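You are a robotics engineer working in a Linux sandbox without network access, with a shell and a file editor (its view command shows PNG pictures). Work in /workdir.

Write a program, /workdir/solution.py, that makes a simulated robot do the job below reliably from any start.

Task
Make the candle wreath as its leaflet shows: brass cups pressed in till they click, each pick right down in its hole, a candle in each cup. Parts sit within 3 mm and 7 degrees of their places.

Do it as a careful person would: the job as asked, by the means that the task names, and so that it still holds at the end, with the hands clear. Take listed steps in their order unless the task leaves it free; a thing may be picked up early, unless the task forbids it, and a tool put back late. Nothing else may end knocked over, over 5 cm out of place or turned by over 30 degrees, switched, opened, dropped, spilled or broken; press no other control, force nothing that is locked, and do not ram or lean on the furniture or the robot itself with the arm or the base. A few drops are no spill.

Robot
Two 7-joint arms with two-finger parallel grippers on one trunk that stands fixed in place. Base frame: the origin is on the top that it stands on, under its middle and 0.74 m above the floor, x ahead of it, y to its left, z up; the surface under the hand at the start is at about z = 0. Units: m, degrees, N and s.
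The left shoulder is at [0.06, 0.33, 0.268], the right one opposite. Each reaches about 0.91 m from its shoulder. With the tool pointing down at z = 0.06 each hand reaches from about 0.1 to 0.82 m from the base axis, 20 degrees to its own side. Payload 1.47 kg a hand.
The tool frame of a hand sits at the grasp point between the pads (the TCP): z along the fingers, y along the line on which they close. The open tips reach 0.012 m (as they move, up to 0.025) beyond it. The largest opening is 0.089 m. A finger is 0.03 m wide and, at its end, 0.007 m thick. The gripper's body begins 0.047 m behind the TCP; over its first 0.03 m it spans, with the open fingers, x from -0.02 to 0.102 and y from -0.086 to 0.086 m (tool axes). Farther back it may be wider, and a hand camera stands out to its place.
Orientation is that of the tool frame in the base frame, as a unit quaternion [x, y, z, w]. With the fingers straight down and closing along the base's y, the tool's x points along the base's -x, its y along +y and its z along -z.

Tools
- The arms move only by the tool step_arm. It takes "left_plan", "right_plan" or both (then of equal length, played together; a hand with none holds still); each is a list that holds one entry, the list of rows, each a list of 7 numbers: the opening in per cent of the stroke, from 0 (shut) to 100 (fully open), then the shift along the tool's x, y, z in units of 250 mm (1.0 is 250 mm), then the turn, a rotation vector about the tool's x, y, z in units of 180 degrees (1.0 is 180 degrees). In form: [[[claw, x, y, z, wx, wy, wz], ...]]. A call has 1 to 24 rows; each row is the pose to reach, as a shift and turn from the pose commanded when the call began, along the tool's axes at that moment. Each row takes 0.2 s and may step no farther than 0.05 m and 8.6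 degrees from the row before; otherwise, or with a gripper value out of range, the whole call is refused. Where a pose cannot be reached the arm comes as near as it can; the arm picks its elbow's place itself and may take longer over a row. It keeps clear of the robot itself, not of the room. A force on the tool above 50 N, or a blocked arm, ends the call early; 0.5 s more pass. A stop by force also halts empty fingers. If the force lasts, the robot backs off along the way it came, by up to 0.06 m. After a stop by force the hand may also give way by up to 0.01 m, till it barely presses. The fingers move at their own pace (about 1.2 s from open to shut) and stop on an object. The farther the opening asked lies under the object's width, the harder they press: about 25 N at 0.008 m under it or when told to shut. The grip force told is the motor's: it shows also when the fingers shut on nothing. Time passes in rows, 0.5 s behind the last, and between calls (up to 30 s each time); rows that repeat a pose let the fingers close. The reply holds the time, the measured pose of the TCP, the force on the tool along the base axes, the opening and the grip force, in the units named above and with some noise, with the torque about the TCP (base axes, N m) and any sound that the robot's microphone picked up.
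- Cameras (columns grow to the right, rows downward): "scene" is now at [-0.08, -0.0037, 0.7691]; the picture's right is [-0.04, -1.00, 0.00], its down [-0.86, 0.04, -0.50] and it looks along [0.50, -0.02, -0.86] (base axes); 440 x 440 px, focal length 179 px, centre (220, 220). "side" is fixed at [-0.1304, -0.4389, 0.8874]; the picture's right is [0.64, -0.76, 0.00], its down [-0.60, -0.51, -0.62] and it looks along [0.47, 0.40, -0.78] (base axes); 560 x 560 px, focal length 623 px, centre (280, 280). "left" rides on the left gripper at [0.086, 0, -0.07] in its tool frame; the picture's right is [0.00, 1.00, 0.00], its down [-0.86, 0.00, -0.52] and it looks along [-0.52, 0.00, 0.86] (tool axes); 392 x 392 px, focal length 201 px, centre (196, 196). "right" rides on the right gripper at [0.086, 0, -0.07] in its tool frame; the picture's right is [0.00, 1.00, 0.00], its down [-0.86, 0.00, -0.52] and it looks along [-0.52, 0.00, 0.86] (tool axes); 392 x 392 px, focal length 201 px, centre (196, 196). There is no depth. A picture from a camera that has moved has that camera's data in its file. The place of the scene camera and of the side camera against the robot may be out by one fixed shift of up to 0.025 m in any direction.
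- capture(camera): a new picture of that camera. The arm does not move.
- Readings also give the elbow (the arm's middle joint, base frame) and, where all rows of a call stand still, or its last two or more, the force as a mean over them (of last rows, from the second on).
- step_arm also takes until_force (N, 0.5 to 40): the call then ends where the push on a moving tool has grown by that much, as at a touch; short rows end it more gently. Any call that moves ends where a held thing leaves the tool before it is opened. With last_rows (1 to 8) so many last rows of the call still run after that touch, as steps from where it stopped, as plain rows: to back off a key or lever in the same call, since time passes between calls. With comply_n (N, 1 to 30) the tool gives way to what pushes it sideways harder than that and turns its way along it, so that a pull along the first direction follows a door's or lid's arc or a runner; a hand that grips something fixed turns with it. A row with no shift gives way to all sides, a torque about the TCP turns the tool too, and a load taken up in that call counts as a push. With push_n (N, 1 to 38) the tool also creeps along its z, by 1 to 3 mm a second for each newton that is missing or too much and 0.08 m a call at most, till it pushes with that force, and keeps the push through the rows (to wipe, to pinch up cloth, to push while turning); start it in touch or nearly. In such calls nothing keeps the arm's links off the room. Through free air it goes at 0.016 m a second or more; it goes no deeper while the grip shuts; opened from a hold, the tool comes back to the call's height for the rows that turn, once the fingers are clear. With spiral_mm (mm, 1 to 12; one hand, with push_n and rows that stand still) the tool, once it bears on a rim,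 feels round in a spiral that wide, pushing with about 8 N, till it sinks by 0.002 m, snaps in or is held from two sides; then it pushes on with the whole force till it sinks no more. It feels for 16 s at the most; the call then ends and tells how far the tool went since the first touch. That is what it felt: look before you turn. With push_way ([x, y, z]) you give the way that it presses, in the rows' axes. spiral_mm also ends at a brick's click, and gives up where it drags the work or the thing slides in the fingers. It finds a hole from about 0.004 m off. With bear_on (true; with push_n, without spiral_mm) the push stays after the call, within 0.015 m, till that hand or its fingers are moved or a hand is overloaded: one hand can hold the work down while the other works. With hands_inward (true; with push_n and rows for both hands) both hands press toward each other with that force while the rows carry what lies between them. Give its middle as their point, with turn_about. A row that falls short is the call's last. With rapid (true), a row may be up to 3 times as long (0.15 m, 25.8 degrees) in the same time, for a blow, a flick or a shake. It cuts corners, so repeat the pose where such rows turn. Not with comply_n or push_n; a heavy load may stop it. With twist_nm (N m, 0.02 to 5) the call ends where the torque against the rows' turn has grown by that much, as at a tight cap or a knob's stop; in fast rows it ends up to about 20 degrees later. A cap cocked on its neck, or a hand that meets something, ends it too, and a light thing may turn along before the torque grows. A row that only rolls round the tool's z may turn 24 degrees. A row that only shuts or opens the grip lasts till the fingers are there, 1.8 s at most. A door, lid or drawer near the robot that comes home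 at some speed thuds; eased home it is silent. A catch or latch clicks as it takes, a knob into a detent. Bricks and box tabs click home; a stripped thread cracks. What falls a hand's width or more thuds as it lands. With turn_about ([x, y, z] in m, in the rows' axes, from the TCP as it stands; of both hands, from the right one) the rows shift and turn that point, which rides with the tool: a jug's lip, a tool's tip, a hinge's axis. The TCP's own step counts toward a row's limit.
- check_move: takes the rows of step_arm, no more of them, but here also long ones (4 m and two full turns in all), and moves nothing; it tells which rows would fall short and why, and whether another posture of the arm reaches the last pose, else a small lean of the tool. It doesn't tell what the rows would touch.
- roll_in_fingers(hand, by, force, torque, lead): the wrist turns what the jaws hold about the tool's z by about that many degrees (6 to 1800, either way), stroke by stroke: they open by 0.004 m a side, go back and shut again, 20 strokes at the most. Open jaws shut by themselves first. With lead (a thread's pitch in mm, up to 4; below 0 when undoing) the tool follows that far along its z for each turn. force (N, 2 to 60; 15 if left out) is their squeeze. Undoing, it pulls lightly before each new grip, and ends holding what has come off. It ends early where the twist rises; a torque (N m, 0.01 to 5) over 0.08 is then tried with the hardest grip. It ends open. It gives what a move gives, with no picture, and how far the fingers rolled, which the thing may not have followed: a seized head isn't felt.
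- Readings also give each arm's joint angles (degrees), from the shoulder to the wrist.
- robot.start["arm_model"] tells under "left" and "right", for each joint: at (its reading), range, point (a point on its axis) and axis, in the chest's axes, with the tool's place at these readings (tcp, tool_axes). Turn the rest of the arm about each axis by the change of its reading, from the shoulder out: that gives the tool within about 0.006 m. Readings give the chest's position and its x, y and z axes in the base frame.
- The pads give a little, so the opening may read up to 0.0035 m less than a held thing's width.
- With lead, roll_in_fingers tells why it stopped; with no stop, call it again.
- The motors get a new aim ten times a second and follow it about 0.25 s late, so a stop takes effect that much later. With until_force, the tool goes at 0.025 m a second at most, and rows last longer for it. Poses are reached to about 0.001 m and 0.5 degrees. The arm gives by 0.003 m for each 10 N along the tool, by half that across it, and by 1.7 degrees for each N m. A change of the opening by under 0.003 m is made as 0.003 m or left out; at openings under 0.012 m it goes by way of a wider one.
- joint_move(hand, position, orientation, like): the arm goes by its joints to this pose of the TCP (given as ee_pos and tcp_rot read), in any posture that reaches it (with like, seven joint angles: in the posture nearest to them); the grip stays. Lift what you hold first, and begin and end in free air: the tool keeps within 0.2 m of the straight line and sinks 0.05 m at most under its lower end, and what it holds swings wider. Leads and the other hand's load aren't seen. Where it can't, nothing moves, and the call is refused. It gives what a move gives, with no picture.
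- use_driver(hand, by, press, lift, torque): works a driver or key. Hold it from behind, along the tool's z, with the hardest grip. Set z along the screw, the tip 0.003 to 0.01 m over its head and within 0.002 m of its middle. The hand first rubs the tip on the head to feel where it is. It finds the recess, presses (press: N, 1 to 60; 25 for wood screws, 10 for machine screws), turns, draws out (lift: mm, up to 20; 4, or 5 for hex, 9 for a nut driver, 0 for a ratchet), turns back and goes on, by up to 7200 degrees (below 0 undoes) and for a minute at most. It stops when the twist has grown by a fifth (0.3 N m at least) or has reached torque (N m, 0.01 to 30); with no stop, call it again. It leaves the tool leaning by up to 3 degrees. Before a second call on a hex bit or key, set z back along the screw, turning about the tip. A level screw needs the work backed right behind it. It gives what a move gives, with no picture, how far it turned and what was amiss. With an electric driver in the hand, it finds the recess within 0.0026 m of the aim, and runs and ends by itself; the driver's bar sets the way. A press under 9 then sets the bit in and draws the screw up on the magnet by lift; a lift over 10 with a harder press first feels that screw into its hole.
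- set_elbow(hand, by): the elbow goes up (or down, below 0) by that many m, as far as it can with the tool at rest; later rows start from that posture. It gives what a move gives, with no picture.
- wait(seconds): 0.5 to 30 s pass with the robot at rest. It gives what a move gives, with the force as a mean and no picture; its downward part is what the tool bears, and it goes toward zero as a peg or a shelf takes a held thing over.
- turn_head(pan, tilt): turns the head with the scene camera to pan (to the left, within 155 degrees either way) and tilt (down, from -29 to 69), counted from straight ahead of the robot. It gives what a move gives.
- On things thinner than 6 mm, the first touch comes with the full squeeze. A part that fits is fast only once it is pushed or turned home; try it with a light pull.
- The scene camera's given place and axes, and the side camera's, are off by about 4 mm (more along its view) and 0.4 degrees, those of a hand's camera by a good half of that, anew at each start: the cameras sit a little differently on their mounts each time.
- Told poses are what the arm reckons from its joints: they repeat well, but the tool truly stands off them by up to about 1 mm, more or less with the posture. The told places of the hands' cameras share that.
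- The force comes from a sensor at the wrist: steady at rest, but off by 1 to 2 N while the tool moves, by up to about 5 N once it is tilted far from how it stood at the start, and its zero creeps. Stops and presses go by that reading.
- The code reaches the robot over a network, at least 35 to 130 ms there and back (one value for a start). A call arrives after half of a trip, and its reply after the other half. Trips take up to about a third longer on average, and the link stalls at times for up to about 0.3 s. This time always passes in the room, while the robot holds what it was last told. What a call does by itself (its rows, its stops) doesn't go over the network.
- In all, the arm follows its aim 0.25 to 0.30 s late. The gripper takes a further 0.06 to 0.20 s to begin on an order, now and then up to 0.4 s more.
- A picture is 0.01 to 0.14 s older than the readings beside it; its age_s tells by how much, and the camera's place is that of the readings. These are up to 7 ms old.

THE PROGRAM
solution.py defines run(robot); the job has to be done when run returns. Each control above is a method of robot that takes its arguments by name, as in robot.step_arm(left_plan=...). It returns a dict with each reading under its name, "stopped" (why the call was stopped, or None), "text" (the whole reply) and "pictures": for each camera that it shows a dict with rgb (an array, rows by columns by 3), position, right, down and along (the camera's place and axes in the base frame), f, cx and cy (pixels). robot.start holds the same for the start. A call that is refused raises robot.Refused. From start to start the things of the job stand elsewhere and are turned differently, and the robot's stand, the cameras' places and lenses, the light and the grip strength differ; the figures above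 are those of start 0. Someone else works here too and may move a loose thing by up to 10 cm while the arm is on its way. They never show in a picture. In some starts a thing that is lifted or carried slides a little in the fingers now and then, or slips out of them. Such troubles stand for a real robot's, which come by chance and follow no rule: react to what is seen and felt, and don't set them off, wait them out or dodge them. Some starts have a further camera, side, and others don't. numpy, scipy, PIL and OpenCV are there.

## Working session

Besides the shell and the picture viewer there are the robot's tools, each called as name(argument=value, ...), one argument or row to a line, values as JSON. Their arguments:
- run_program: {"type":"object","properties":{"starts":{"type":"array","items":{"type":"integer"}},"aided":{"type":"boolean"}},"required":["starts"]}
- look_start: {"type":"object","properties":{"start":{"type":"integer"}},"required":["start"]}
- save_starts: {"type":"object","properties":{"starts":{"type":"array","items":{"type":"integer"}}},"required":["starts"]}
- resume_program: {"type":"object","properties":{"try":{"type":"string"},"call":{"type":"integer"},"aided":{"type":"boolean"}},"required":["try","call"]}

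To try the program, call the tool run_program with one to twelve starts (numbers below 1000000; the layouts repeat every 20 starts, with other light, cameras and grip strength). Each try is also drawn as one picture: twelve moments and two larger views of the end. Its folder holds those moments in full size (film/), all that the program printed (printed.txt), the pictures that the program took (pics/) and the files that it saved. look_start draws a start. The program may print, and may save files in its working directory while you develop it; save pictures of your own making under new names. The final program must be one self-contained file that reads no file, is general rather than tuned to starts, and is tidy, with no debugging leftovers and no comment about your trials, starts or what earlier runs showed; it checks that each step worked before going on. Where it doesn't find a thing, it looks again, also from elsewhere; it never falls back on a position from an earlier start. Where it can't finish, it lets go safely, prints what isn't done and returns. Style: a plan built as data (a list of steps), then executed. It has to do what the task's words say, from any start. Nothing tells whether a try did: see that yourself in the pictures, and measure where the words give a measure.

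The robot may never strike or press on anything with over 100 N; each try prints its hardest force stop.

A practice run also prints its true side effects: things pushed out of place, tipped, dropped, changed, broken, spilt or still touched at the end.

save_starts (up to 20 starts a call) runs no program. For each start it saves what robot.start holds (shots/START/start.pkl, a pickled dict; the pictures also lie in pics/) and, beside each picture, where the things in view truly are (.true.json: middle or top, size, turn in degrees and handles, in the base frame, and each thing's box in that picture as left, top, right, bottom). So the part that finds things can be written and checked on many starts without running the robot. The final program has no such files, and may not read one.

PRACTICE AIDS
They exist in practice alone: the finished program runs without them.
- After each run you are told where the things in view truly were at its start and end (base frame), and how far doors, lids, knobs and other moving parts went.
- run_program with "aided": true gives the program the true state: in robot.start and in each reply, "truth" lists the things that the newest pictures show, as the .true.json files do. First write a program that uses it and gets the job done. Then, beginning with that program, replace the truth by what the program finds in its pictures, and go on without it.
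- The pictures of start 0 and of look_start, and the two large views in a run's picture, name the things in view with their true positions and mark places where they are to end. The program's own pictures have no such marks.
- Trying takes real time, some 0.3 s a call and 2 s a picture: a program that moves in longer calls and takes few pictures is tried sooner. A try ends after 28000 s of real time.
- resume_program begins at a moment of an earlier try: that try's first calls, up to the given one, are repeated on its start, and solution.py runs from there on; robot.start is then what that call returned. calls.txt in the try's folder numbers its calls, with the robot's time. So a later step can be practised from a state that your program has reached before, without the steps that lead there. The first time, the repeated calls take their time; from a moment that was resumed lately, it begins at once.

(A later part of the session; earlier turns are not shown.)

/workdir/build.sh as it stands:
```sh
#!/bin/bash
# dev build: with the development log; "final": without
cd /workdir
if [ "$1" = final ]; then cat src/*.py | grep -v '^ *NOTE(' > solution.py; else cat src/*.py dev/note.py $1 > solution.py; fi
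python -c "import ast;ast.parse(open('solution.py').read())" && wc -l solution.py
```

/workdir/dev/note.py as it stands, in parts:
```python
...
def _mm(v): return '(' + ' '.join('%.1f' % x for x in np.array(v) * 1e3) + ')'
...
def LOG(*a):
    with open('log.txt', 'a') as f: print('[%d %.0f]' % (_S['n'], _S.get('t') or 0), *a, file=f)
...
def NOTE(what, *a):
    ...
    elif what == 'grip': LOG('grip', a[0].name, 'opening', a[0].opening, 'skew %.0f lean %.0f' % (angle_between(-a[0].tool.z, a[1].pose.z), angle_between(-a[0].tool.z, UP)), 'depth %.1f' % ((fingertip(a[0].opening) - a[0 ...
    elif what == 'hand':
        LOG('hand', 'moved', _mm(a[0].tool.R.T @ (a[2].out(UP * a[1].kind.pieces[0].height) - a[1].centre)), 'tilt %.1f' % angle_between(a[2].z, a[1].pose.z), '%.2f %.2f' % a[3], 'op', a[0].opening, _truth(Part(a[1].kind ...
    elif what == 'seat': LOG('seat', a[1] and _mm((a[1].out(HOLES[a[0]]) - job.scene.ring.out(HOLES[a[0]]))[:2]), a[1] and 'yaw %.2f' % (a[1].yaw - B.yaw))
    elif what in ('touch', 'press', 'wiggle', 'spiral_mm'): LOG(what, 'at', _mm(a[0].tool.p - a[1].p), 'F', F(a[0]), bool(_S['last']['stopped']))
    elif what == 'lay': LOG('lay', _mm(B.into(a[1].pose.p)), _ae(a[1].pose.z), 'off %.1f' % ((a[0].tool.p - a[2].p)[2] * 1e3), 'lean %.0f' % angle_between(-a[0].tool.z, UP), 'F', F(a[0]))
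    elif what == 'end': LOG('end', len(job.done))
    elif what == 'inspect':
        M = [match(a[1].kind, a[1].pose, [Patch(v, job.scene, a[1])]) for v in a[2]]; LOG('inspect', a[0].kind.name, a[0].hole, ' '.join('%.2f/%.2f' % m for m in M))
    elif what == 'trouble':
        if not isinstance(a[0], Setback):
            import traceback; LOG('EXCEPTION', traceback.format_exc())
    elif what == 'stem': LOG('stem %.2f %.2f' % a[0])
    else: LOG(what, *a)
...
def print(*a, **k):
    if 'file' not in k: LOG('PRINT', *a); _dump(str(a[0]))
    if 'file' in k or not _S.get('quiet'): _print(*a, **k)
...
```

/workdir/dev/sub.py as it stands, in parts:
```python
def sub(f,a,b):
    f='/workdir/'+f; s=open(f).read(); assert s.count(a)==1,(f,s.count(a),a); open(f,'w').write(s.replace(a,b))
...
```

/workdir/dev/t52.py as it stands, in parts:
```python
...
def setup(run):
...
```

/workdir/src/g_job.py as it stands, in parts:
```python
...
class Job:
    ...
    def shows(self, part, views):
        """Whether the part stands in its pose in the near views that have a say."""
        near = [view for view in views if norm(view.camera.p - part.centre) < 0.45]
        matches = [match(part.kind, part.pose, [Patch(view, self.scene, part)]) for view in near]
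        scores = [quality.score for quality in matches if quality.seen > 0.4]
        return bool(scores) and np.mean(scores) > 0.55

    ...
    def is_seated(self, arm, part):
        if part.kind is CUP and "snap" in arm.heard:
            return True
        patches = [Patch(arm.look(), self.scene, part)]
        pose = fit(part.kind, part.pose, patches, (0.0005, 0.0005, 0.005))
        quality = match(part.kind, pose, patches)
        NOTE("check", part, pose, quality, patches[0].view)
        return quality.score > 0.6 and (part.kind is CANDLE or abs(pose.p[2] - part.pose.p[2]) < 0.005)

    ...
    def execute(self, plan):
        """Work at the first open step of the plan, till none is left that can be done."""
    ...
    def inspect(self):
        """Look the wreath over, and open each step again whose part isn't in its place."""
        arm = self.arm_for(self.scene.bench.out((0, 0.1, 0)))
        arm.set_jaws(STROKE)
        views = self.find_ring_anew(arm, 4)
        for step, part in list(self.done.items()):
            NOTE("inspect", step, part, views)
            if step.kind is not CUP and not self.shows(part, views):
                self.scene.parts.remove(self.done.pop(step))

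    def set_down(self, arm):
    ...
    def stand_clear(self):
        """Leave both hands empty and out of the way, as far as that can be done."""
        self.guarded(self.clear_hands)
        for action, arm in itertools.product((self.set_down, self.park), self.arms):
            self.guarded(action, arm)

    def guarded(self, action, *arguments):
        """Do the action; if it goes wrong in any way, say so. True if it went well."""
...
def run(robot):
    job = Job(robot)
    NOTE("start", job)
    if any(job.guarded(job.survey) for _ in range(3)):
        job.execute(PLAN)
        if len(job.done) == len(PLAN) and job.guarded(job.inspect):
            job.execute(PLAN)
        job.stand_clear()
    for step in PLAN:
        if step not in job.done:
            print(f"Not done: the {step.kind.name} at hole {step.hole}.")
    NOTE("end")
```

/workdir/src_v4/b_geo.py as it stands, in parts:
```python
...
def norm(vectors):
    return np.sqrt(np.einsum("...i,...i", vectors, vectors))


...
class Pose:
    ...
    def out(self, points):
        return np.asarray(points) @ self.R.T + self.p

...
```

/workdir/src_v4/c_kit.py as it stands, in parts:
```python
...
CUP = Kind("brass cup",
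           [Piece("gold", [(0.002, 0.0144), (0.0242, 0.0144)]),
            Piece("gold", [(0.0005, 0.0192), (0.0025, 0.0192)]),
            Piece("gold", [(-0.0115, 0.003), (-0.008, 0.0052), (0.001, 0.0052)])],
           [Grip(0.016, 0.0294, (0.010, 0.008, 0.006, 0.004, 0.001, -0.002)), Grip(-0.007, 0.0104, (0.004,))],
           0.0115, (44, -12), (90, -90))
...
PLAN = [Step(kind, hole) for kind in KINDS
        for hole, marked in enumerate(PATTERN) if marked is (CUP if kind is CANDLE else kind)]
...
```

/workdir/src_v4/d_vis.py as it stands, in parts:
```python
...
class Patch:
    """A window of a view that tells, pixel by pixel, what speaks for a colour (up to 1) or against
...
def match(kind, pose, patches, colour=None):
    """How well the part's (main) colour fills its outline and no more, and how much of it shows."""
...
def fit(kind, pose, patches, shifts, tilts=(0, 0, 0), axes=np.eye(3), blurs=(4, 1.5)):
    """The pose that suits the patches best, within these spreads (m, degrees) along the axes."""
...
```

```bash
cd /workdir; cat src/b_geo.py src/f_plan.py
```

```text
# ---------------------------------------------------------------------------------- geometry

UP = np.array([0.0, 0.0, 1.0])
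DOWN = np.diag([-1.0, 1.0, -1.0])  # tool axes with the fingers straight down


def turn(axis, degrees):
    return Rotation.from_euler(axis, degrees, degrees=True).as_matrix()


def twist(vector):
    return cv2.Rodrigues(np.asarray(vector, float))[0]


def norm(vectors):
    return np.sqrt(np.einsum("...i,...i", vectors, vectors))


def angle_between(a, b):
    return np.degrees(np.arccos(np.clip(a @ b, -1, 1)))


def aimed(azimuth, elevation):
    """Axes whose z points to this azimuth and elevation."""
    return turn("z", azimuth) @ turn("y", 90 - elevation)


class Pose:
    """A frame with origin p and axes R."""

    def __init__(self, p, R=np.eye(3)):
        self.p, self.R = np.array(p, float), R

    @property
    def z(self):
        return self.R[:, 2]

    @property
    def yaw(self):
        return np.degrees(np.arctan2(self.R[1, 0], self.R[0, 0]))

    def out(self, points):
        return np.asarray(points) @ self.R.T + self.p

    def into(self, points):
        return (points - self.p) @ self.R

    def shifted(self, by):
        return Pose(self.p + by, self.R)

    def inverse(self):
        return Pose(-self.p @ self.R, self.R.T)

    def __matmul__(self, other):
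        return Pose(self.out(other.p), self.R @ other.R)


class Box:
    """A box between two corners of a frame. Its colour is None where it isn't known."""

    def __init__(self, frame, low, high, colour=None):
        self.pose = frame @ Pose(np.add(low, high) / 2)
        self.half, self.colour = np.abs(np.subtract(high, low)) / 2, colour

    def distance(self, points):
        gap = np.abs(self.pose.into(points)) - self.half
        return norm(np.maximum(gap, 0)) + np.minimum(gap.max(-1), 0)

    def entry(self, eye, rays):
        """How far each ray runs to the box; infinite where it misses."""
        way = np.tensordot(self.pose.R.T, rays.T, 1) + 1e-12
        start = self.pose.into(eye)
        near = np.max([-s / w - h / abs(w) for s, h, w in zip(start, self.half, way)], 0).T
        far = np.min([-s / w + h / abs(w) for s, h, w in zip(start, self.half, way)], 0).T
        return np.where((near < far) & (near > 0), near, np.inf)


class Piece:
    """A convex solid of revolution of one colour; its profile lists (height, radius)."""

    def __init__(self, colour, profile):
        self.colour, self.profile = colour, np.array(profile)
        self.height = self.profile[:, 0].mean()
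        around = np.linspace(0, 2 * np.pi, 28, endpoint=False)
        self.points = np.array([(r * np.cos(a), r * np.sin(a), h) for h, r in profile for a in around])
        outline = np.array([(profile[0][0], 0), *profile, (profile[-1][0], 0)])
        sides = np.diff(outline, axis=0)
        self.normals = sides[:, ::-1] * (-1, 1) / norm(sides)[:, None]
        self.offsets = (self.normals * outline[:-1]).sum(1)

    def distance(self, points):
        section = np.stack([points[..., 2], norm(points[..., :2])], -1)
        return (section @ self.normals.T - self.offsets).max(-1)


class Part:
    """A thing of some kind. Its origin is where it seats; its z points up when it is seated."""

    def __init__(self, kind, pose, state="loose"):
        self.kind, self.pose = kind, pose
        self.state = state  # loose, unsure (which way it points), racked, held, fallen or placed

    @property
    def centre(self):
        return self.pose.out(UP * self.kind.pieces[0].height)

    @property
    def points(self):
        return self.pose.out(np.concatenate([piece.points[::2] for piece in self.kind.pieces]))

    def distance(self, points):
        local = self.pose.into(points)
        return np.min([piece.distance(local) for piece in self.kind.pieces], 0)

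    def entry(self, eye, rays, margin=0.001):
        """How far each ray runs to the part, grown by a margin; infinite where it misses."""
        radius = norm(self.points - self.centre).max() + margin
        along = rays @ (self.centre - eye)
        near = norm(eye + rays * along[..., None] - self.centre) < radius
        depths = along[near][:, None] + np.arange(-radius, radius, 0.002)
        inside = self.distance(eye + rays[near][:, None] * depths[..., None]) < margin
        result = np.full(along.shape, np.inf)
        result[near] = np.where(inside, depths, np.inf).min(-1)
        return result


# ---------------------------------------------------------------------------------- planning

Grasp = namedtuple("Grasp", "tool width opening cost")
HOVER = 0.075  # how far the hand stands back before it takes or seats a part
MAX_LEAN, MAX_SKEW = 58, 42  # of the tool from plumb, and from the axis of a part to be seated
# Free places on the table, on the ring's left, where a part can be laid to be taken anew.
SPOTS = [(0.0, 0.49), (0.08, 0.49), (-0.08, 0.49), (0.24, 0.38), (0.2, 0.47), (-0.22, 0.14)]


class Planner:
    """Finds poses and ways that keep an arm clear of the scene and of the other arm."""

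    def __init__(self, scene, arms):
        self.scene, self.arms = scene, arms
        self.failed = []  # tool poses in which a grasp went wrong

    def room(self, arm, balls, without=()):
        """The least clearance of the balls, over their last but one axis."""
        other = self.arms[1 - self.arms.index(arm)]
        tool, links = other.balls(other.joints)
        theirs = np.vstack([links, placed(np.vstack([HAND_BALLS, (0, 0, -0.02, 0.07)]), tool)])
        gaps = self.scene.clearance(balls, without)
        large = balls[..., 3] > 0
        apart = norm(balls[large][:, None, :3] - theirs[:, :3]) - theirs[:, 3] - balls[large][:, 3:]
        gaps[large] = np.minimum(gaps[large], apart.min(-1))
        return gaps.min(-1)

    def posture_room(self, arm, joints, opening, without=(), load=None):
        """The clearance of the whole arm, with the points of its load, in each of these postures."""
        hand = np.vstack([HAND_BALLS, finger_balls(opening)])
        if load is not None:
            hand = np.vstack([hand, np.column_stack([load, np.zeros(len(load))])])
        balls = [np.vstack([links, placed(hand, tool)]) for tool, links in map(arm.balls, joints)]
        return self.room(arm, np.array(balls), without)

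    def reaches(self, arm, poses, opening, margin, without=()):
        joints = []
        for pose in poses:
            joints.append(arm.solve(pose))
            if joints[-1] is None or np.abs(joints[-1] - joints[0]).max() > 1:
                return False
        return self.posture_room(arm, joints, opening, without).min() > margin

    def route(self, arm, goal):
        """The lowest clear way to the goal, or else the least tight one, as (pose, joints) pairs."""
        load = arm.tool.into(arm.part.points[::3]) if arm.part else None
        top, home, ways = max(arm.tool.p[2], goal.p[2]), self.home(arm), [[]]
        for height in (top, top + 0.03, top + 0.07, top + 0.14):
            over = [pose.shifted(UP * (height - pose.p[2])) for pose in (arm.tool, goal)]
            ways += [over[:1], over[1:], over]
        back = arm.tool.shifted(-arm.tool.z * 0.04)
        ways += [[over[0], home], [home], [over[0], home, over[1]], [back], [back, home], [home, over[1]]]
        least, best = -0.005, None
        for way in ways:
            way = [pose for pose in way if min(norm(pose.p - arm.tool.p), norm(pose.p - goal.p)) > 0.004]
            joints = [arm.joints] + [arm.solve(pose) for pose in [*way, goal]]
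            if any(angles is None for angles in joints):
                continue
            legs = [np.linspace(a, b, 3 + int(np.abs(b - a).max() / 0.05)) for a, b in zip(joints, joints[1:])]
            rooms = [self.posture_room(arm, leg, arm.opening, load=load) for leg in legs]
            stops, tightest = list(zip([*way, goal], joints[1:])), np.concatenate(rooms)[1:].min()
            if all(room.min() > min(0.015, room[0] - 0.002, room[-1] - 0.002) for room in rooms) \
                    and all(room[-1] > 0.01 for room in rooms[:-1]):
                return stops
            if tightest > least:
                least, best = tightest, stops
        if not best:
            raise Setback(f"no clear way for the {arm.name} arm")
        return best

    def home(self, arm):
        bench = self.scene.bench
        return bench @ Pose((0, arm.side * 0.38, 0.27), turn("z", arm.side * 180) @ DOWN)

    def viewpoint(self, arm, target, distance, yaw):
        """A pose, no nearer than the distance, in which the camera is aimed at the target."""
        axes = turn("z", yaw) @ DOWN
        for extra in (0, 0.03, 0.07, 0.12):
            pose = Pose(target - axes @ (CAMERA + SIGHT * (distance + extra)), axes)
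            if self.reaches(arm, [pose], STROKE, 0.02):
                return pose
        return None

    def viewpoints(self, arm, target, distance, count=3):
        """Poses, if any, that show the target from well separated sides, as the wrist passes them."""
        options = []
        for yaw in range(0, 360, 24):
            pose = self.viewpoint(arm, target, distance, yaw)
            if pose:
                eye = pose.out(CAMERA)
                way = (target - eye) / norm(target - eye)
                hidden = self.scene.cast(eye, way[None], self.scene.parts)[1][0] < norm(target - eye) - 0.01
                options.append((pose, way, hidden + 4 * norm(target - eye)))
        if len(options) < count:
            return []
        best = max(itertools.combinations(options, count), key=lambda group: min(
            norm(a[1] - b[1]) for a, b in itertools.combinations(group, 2)) - sum(o[2] for o in group) / 3)
        poses = sorted((option[0] for option in best), key=lambda pose: arm.solve(pose)[6])
        return poses[::-1] if arm.joints[6] > 0 else poses

    def grasps(self, arm, part, to_seat, without=()):
        """Clear grasps of the part, best first: to seat it, or to lay it down in its handiest way."""
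        kind, axis, without = part.kind, part.pose.z, [part, *without]
        manners = [(4 * n + 250 * (grip.depths[0] - depth) + 600 * max(FIRM - depth, 0) + 125 * abs(slide)
                    + tight, grip, depth, slide, 0.004 if tight else 0.008)
                   for n, grip in enumerate(kind.grips) for depth in grip.depths for tight in (0, 1.5)
                   for slide in (0, -0.005, 0.005, -0.009, 0.009) if not to_seat or n == 0 and depth >= FIRM]
        frames, options = [aimed(np.degrees(np.arctan2(axis[1], axis[0])), 90 - angle_between(axis, UP))], []
        if kind in BALL_PICKS and not to_seat:
            frames.append(np.eye(3))  # a ball can be held with its stem any way round
        skews = range(-MAX_SKEW, MAX_SKEW + 1, 6) if to_seat else range(-174, 181, 6)
        for frame, skew, roll in itertools.product(frames, skews, range(0, 360, 12)):
            axes = frame @ twist(UP * np.radians(roll)) @ twist((0, np.radians(skew), 0)) @ DOWN
            lean, skew = angle_between(-axes[:, 2], UP), angle_between(-axes[:, 2], axis)
            if lean < MAX_LEAN + 0.5:
                cost = skew / 15 if to_seat else ((skew + kind.rests[0] - 90) / 40) ** 2
                cost += (lean / 40) ** 2 + 3 * abs(axes[2, 1]) + 3 * abs(axes[:, 1] @ axis)
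                cost += 0.05 * np.abs(axes[:, 0] - arm.tool.R[:, 0]).sum()
                cost += 3 * sum(norm(pose.p - part.centre) < 0.04 and abs(pose.R[:, 1] @ axes[:, 1]) > 0.93
                                and pose.z @ axes[:, 2] > 0.97 for pose in self.failed)
                options += [(cost + extra, axes, *manner) for extra, *manner in manners]
        options.sort(key=lambda option: option[0])
        judged = set()
        for start in range(0, len(options), 200):
            batch = [self.grasp_from(part, *option) for option in options[start:start + 200]
                     if id(option[1]) not in judged]
            for grasp in self.clear_grasps(arm, part, batch, without):
                if id(grasp.tool.R) not in judged:
                    judged.add(id(grasp.tool.R))
                    way = [grasp.tool.shifted(-grasp.tool.z * back) for back in (0, HOVER / 2, HOVER)]
                    if self.reaches(arm, [*way, grasp.tool.shifted(UP * HOVER)], grasp.opening, 0.001, without):
                        yield grasp

    @staticmethod
    def grasp_from(part, cost, axes, grip, depth, slide, play):
        centre = part.pose.out(UP * grip.height) + axes @ (slide, 0, depth - fingertip(grip.width))
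        return Grasp(Pose(centre, axes), grip.width, grip.width + 2 * play, cost)

    def clear_grasps(self, arm, part, grasps, without):
        """Those of the grasps in which the hand touches nothing but the place it means to hold."""
        points, fingers = part.points, {}
        for size in {grasp[1:3] for grasp in grasps}:
            fingers[size] = np.vstack([finger_balls(opening) for opening in size])

        def pinches(grasp):
            x, y, z = grasp.tool.into(points).T
            between = (abs(x) < 0.0175) & (z < fingertip(grasp.width) + 0.002)
            return np.any(between & (abs(y) > grasp.width / 2 + 0.0005))

        grasps = [grasp for grasp in grasps if not pinches(grasp)]
        if not grasps:
            return []
        gaps = self.scene.clearance(np.array([placed(fingers[g[1:3]], g.tool) for g in grasps]), without).min(-1)
        grasps = [grasp for grasp, gap in zip(grasps, gaps) if gap > (grasp.opening - grasp.width) / 4 - 0.0005]
        if not grasps:
            return []
        body = np.array([placed(HAND_BALLS, grasp.tool) for grasp in grasps])
        gaps = np.minimum(self.room(arm, body, without), (part.distance(body[..., :3]) - body[..., 3]).min(-1))
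        return itertools.compress(grasps, gaps > 0.002)

    def putting(self, arm, part, hold, target, width):
        """The tool's pose that puts the part, held like this, in the target pose, or None."""
        poses = [target @ Pose((0, 0, 0), turn("z", roll)) @ hold.inverse() for roll in np.arange(0, 360, 7.5)]
        poses = [pose for pose in poses if angle_between(-pose.z, UP) < MAX_LEAN + 0.5]
        if not poses:
            return None
        hand = np.vstack([HAND_BALLS, finger_balls(width), finger_balls(width + 0.009)])
        rooms = self.room(arm, np.array([placed(hand, pose) for pose in poses]), [part])
        costs = [-min(room, 0.008) / 0.002 + 3 * abs(pose.R[2, 1]) + 0.1 * norm(pose.R[:, 0] - arm.tool.R[:, 0])
                 for pose, room in zip(poses, rooms)]
        for n in np.argsort(costs):
            way = [poses[n].shifted(way * HOVER) for way in (0 * UP, UP, -poses[n].z)]
            if rooms[n] > 0.001 and self.reaches(arm, way, width + 0.009, 0.001, [part]):
                return poses[n]
        return None

    def laying(self, arm, part, hold, width):
        """The tool's pose that lays the part on the free table, well placed to be taken anew, or None."""
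        others = [other.centre for other in self.scene.parts if other is not part]
        elevations = [*part.kind.rests, 40, 0, 65, -25, -50, -75]
        for elevation, (x, y) in itertools.product(elevations, SPOTS):
            spot, options = self.scene.bench.out((x, arm.side * y, 0)), []
            if any(norm((centre - spot)[:2]) < 0.062 for centre in others):
                continue
            for azimuth in range(0, 360, 30 if elevation < 90 else 360):
                lying = Part(part.kind, Pose(spot, aimed(azimuth, elevation)))
                lying.pose.p += (spot - lying.centre) * (1, 1, 0) - UP * lying.points[:, 2].min()
                tool = self.putting(arm, part, hold, lying.pose, width)
                again = tool and next(self.grasps(arm, lying, elevation >= 0, [part]), None)
                if again:
                    options.append((again.cost + (angle_between(-tool.z, UP) / 50) ** 2, tool))
            if options:
                return min(options, key=lambda option: option[0])[1]
        return None

    def grasp_to_seat(self, arm, part, seat):
        tried = []
        for grasp in self.grasps(arm, part, True):
            hold = grasp.tool.inverse() @ part.pose
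            if all(norm(hold.p - other.p) > 0.0005 for other in tried):
                tried.append(hold)
                if self.putting(arm, part, hold, seat, grasp.width):
                    return grasp
        return None

    def grasp_to_lay(self, arm, part):
        for grasp in itertools.islice(self.grasps(arm, part, False), 6):
            if self.laying(arm, part, grasp.tool.inverse() @ part.pose, grasp.width):
                return grasp
        return None
```

```bash
cd /workdir/dev; export OMP_NUM_THREADS=1; cat sub.py; python - <<'EOF'
from sub import *
sub('src/g_job.py','''        if part.kind is CUP and "snap" in arm.heard:
            return True
        patches''','''        """A cup is home once it has clicked; any other part is looked at."""
        if part.kind is CUP:
            return "snap" in arm.heard
        patches''')
sub('src/g_job.py','''            NOTE("inspect", step, part, views)
            if step.kind is not CUP and not self.shows(part, views):
                self.scene.parts.remove(self.done.pop(step))
''','''            if step.kind is not CUP:
                patches = [Patch(view, self.scene, part, 0.015) for view in views]
                pose = fit(part.kind, part.pose, patches, (0.002, 0.002, 0.008))
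                NOTE("inspect", step, pose.p - part.pose.p, match(part.kind, pose, patches))
                if match(part.kind, pose, patches).score < 0.6 or norm(pose.p - part.pose.p) > 0.006:
                    self.scene.parts.remove(self.done.pop(step))

    def make(self, plan):
        """Carry out the plan, look the result over, and do again what isn't right."""
        for _ in range(3):
            self.execute(plan)
            if len(self.done) < len(plan):
                return
            self.inspect()
            if len(self.done) == len(plan):
                return
''')
sub('src/g_job.py','''        job.execute(PLAN)
        if len(job.done) == len(PLAN) and job.guarded(job.inspect):
            job.execute(PLAN)
        job.stand_clear()''','''        job.guarded(job.make, PLAN)
        job.stand_clear()''')
sub('dev/note.py','''        M = [match(a[1].kind, a[1].pose, [Patch(v, job.scene, a[1])]) for v in a[2]]; LOG('inspect', a[0].kind.name, a[0].hole, ' '.join('%.2f/%.2f' % m for m in M))''','''        LOG('inspect', a[0].kind.name, a[0].hole, _mm(a[1]), '%.2f/%.2f' % a[2])''')
EOF
cd /workdir; cat > dev/t53.py <<'EOF'
from t52 import *
for run in sorted(glob.glob('/workdir/runs/%s_*'%sys.argv[1])):
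    run=run.split('/')[-1]; sc,done,views=setup(run); out=[]; t=time.time()
    for s,p in done.items():
        P=[Patch(v,sc,p,0.015) for v in views]
        pose=fit(p.kind,p.pose,P,(0.002,0.002,0.008)); q=match(p.kind,pose,P); d=(pose.p-p.pose.p)*1e3
        out.append((s.kind.name[:2],d[2],norm(d),q.score))
    print(run,' | '.join('%s dz %.1f..%.1f d<=%.1f s>=%.2f'%(k,min(o[1] for o in out if o[0]==k),max(o[1] for o in out if o[0]==k),max(o[2] for o in out if o[0]==k),min(o[3] for o in out if o[0]==k)) for k in ('br','bo','eu','su','po','ca')),flush=True)
EOF
./build.sh; head -20 dev/st.py; python dev/t53.py 016
```

```text
def sub(f,a,b):
    f='/workdir/'+f; s=open(f).read(); assert s.count(a)==1,(f,s.count(a),a); open(f,'w').write(s.replace(a,b))
def between(f,a,b,new):
    f='/workdir/'+f; s=open(f).read(); assert s.count(a)==1,(a,s.count(a)); i=s.index(a); j=s.index(b,i); open(f,'w').write(s[:i]+new+s[j:])
1583 solution.py
from ds import *
globals().update(G:=load('abcdefg'))
class Rb: Refused=KeyError
def states(run):
    out=[]; f=open(f'/workdir/runs/{run}/states.pkl','rb')
    while True:
        try: out.append(pickle.load(f))
        except EOFError: return out
def restore(d,robot=None):
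    r=robot or Rb(); r.start=d['start']; job=Job(r); pz=lambda x: x and Pose(*x); K={k.name:k for k in KINDS}
    job.scene=sc=Scene(pz(d['bench'])); sc.ring=pz(d['ring']); job.planner=Planner(sc,job.arms)
    sc.parts=[Part(K[n],pz(p),s) for n,p,s in d['parts']]; job.done={PLAN[s]:sc.parts[i] for s,i in d['done'].items()}
    job.in_work=None if d['in_work'] is None else sc.parts[d['in_work']]
    for a,x in zip(job.arms,d['arms']):
        for k,v in x.items(): setattr(a,k,pz(v) if k in('aim','tool','hold') else (None if v is None else sc.parts[v]) if k=='part' else v)
    return job
def desc(g,part): return g and 'skew %.0f lean %.0f roll %.0f w %.0f play %.0f'%(angle_between(-g.tool.z,part.pose.z),angle_between(-g.tool.z,UP),np.degrees(np.arcsin(g.tool.R[2,1])),g.width*1e3,(g.opening-g.width)*500)
016_start40 br dz 0.7..2.1 d<=2.2 s>=0.88 | bo dz -0.4..0.2 d<=0.9 s>=0.93 | eu dz -0.6..0.3 d<=1.0 s>=0.89 | su dz -1.1..-0.3 d<=1.7 s>=0.86 | po dz -0.8..-0.2 d<=1.1 s>=0.86 | ca dz 0.6..2.6 d<=2.7 s>=0.86
016_start41 br dz 1.2..3.1 d<=3.3 s>=0.90 | bo dz -0.8..0.2 d<=1.6 s>=0.94 | eu dz -0.8..0.3 d<=1.9 s>=0.88 | su dz 0.2..0.3 d<=1.3 s>=0.88 | po dz -0.2..-0.0 d<=1.4 s>=0.86 | ca dz 0.7..2.5 d<=2.7 s>=0.86
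016_start43 br dz 0.9..1.5 d<=1.8 s>=0.88 | bo dz -0.6..0.4 d<=0.7 s>=0.94 | eu dz -0.8..0.4 d<=1.5 s>=0.88 | su dz 0.2..0.5 d<=0.7 s>=0.89 | po dz -0.3..0.0 d<=1.0 s>=0.83 | ca dz 0.4..1.5 d<=1.8 s>=0.86
016_start45 br dz 1.0..2.4 d<=2.6 s>=0.88 | bo dz -0.4..0.3 d<=1.4 s>=0.93 | eu dz -0.7..0.4 d<=2.0 s>=0.89 | su dz 0.3..0.4 d<=1.7 s>=0.88 | po dz -0.5..-0.3 d<=1.4 s>=0.84 | ca dz 0.9..1.8 d<=2.4 s>=0.85
016_start47 br dz 0.7..2.2 d<=2.4 s>=0.85 | bo dz -0.8..-0.2 d<=1.3 s>=0.93 | eu dz -1.1..0.5 d<=1.9 s>=0.90 | su dz -1.0..-0.1 d<=1.8 s>=0.89 | po dz -0.6..-0.5 d<=1.4 s>=0.84 | ca dz 0.3..1.4 d<=2.0 s>=0.85
016_start48 br dz 1.1..2.4 d<=2.7 s>=0.86 | bo dz -0.8..0.3 d<=2.0 s>=0.93 | eu dz -0.9..0.9 d<=2.5 s>=0.87 | su dz -0.0..-0.0 d<=1.3 s>=0.87 | po dz -0.5..-0.0 d<=1.4 s>=0.81 | ca dz 0.3..1.7 d<=2.2 s>=0.84
016_start49 br dz 0.8..1.9 d<=2.0 s>=0.87 | bo dz -0.9..0.1 d<=1.4 s>=0.94 | eu dz -0.7..0.5 d<=1.2 s>=0.88 | su dz -0.8..-0.6 d<=0.9 s>=0.86 | po dz -0.9..0.0 d<=1.3 s>=0.84 | ca dz 0.3..1.2 d<=1.5 s>=0.85
016_start51 br dz 1.1..3.9 d<=12.5 s>=0.66 | bo dz -0.6..0.2 d<=1.4 s>=0.85 | eu dz -0.8..0.5 d<=1.7 s>=0.89 | su dz -0.3..-0.3 d<=1.1 s>=0.86 | po dz -0.1..0.2 d<=1.1 s>=0.84 | ca dz 0.4..17.1 d<=17.4 s>=0.82
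016_start52 br dz 1.2..2.6 d<=2.7 s>=0.86 | bo dz -0.5..0.2 d<=1.6 s>=0.93 | eu dz -0.8..0.4 d<=2.3 s>=0.90 | su dz -0.3..0.5 d<=1.2 s>=0.88 | po dz -0.5..-0.1 d<=1.4 s>=0.82 | ca dz 0.9..2.1 d<=2.2 s>=0.84
016_start54 br dz 1.6..2.3 d<=2.4 s>=0.87 | bo dz -0.8..0.1 d<=1.6 s>=0.93 | eu dz -1.1..0.3 d<=2.2 s>=0.88 | su dz -0.4..-0.1 d<=1.0 s>=0.88 | po dz -0.5..-0.3 d<=1.3 s>=0.86 | ca dz 0.6..1.5 d<=1.5 s>=0.84
016_start56 br dz 1.1..2.4 d<=2.9 s>=0.82 | bo dz -0.5..0.5 d<=1.9 s>=0.94 | eu dz -1.1..0.8 d<=2.2 s>=0.88 | su dz 0.6..0.7 d<=1.7 s>=0.89 | po dz -0.7..0.2 d<=1.9 s>=0.82 | ca dz 0.7..2.4 d<=3.3 s>=0.85
016_start58 br dz 0.6..3.1 d<=3.2 s>=0.82 | bo dz -0.8..0.2 d<=1.4 s>=0.93 | eu dz -1.5..0.1 d<=2.3 s>=0.89 | su dz -0.0..0.5 d<=1.5 s>=0.89 | po dz -0.4..0.0 d<=1.3 s>=0.86 | ca dz 0.6..2.0 d<=2.4 s>=0.84
```

```bash
cd /workdir; ./build.sh final; python -m pyflakes solution.py 2>&1 | head; awk 'length>115' solution.py | wc -l; grep -n "NOTE" solution.py; cp solution.py v/final_018.py; rm -rf src_v5; cp -r src src_v5; sed -n '/def is_seated/,/def blockers/p;/def inspect/,$p' solution.py
```

```text
1467 solution.py
python3.13: No module named pyflakes
0
    def is_seated(self, arm, part):
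        """A cup is home once it has clicked; any other part is looked at."""
        if part.kind is CUP:
            return "snap" in arm.heard
        patches = [Patch(arm.look(), self.scene, part)]
        pose = fit(part.kind, part.pose, patches, (0.0005, 0.0005, 0.005))
        quality = match(part.kind, pose, patches)
        return quality.score > 0.6 and (part.kind is CANDLE or abs(pose.p[2] - part.pose.p[2]) < 0.005)

    def blockers(self, part):
    def inspect(self):
        """Look the wreath over, and open each step again whose part isn't in its place."""
        arm = self.arm_for(self.scene.bench.out((0, 0.1, 0)))
        arm.set_jaws(STROKE)
        views = self.find_ring_anew(arm, 4)
        for step, part in list(self.done.items()):
            if step.kind is not CUP:
                patches = [Patch(view, self.scene, part, 0.015) for view in views]
                pose = fit(part.kind, part.pose, patches, (0.002, 0.002, 0.008))
                if match(part.kind, pose, patches).score < 0.6 or norm(pose.p - part.pose.p) > 0.006:
                    self.scene.parts.remove(self.done.pop(step))

    def make(self, plan):
        """Carry out the plan, look the result over, and do again what isn't right."""
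        for _ in range(3):
            self.execute(plan)
            if len(self.done) < len(plan):
                return
            self.inspect()
            if len(self.done) == len(plan):
                return

    def set_down(self, arm):
        """Lower whatever the arm still holds till it touches, and let it go there."""
        if arm.part:
            arm.line(arm.aim.shifted(-UP * arm.part.points[:, 2].min()), force=3)
            arm.let_go(arm.width + 0.012)
            arm.line(arm.aim.shifted(-arm.tool.z * HOVER), force=10)

    def stand_clear(self):
        """Leave both hands empty and out of the way, as far as that can be done."""
        self.guarded(self.clear_hands)
        for action, arm in itertools.product((self.set_down, self.park), self.arms):
            self.guarded(action, arm)

    def guarded(self, action, *arguments):
        """Do the action; if it goes wrong in any way, say so. True if it went well."""
        try:
            action(*arguments)
        except Exception as trouble:
            print(f"Setback: {trouble}.")
            return False
        return True


def run(robot):
    job = Job(robot)
    if any(job.guarded(job.survey) for _ in range(3)):
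        job.guarded(job.make, PLAN)
        job.stand_clear()
    for step in PLAN:
        if step not in job.done:
            print(f"Not done: the {step.kind.name} at hole {step.hole}.")
```

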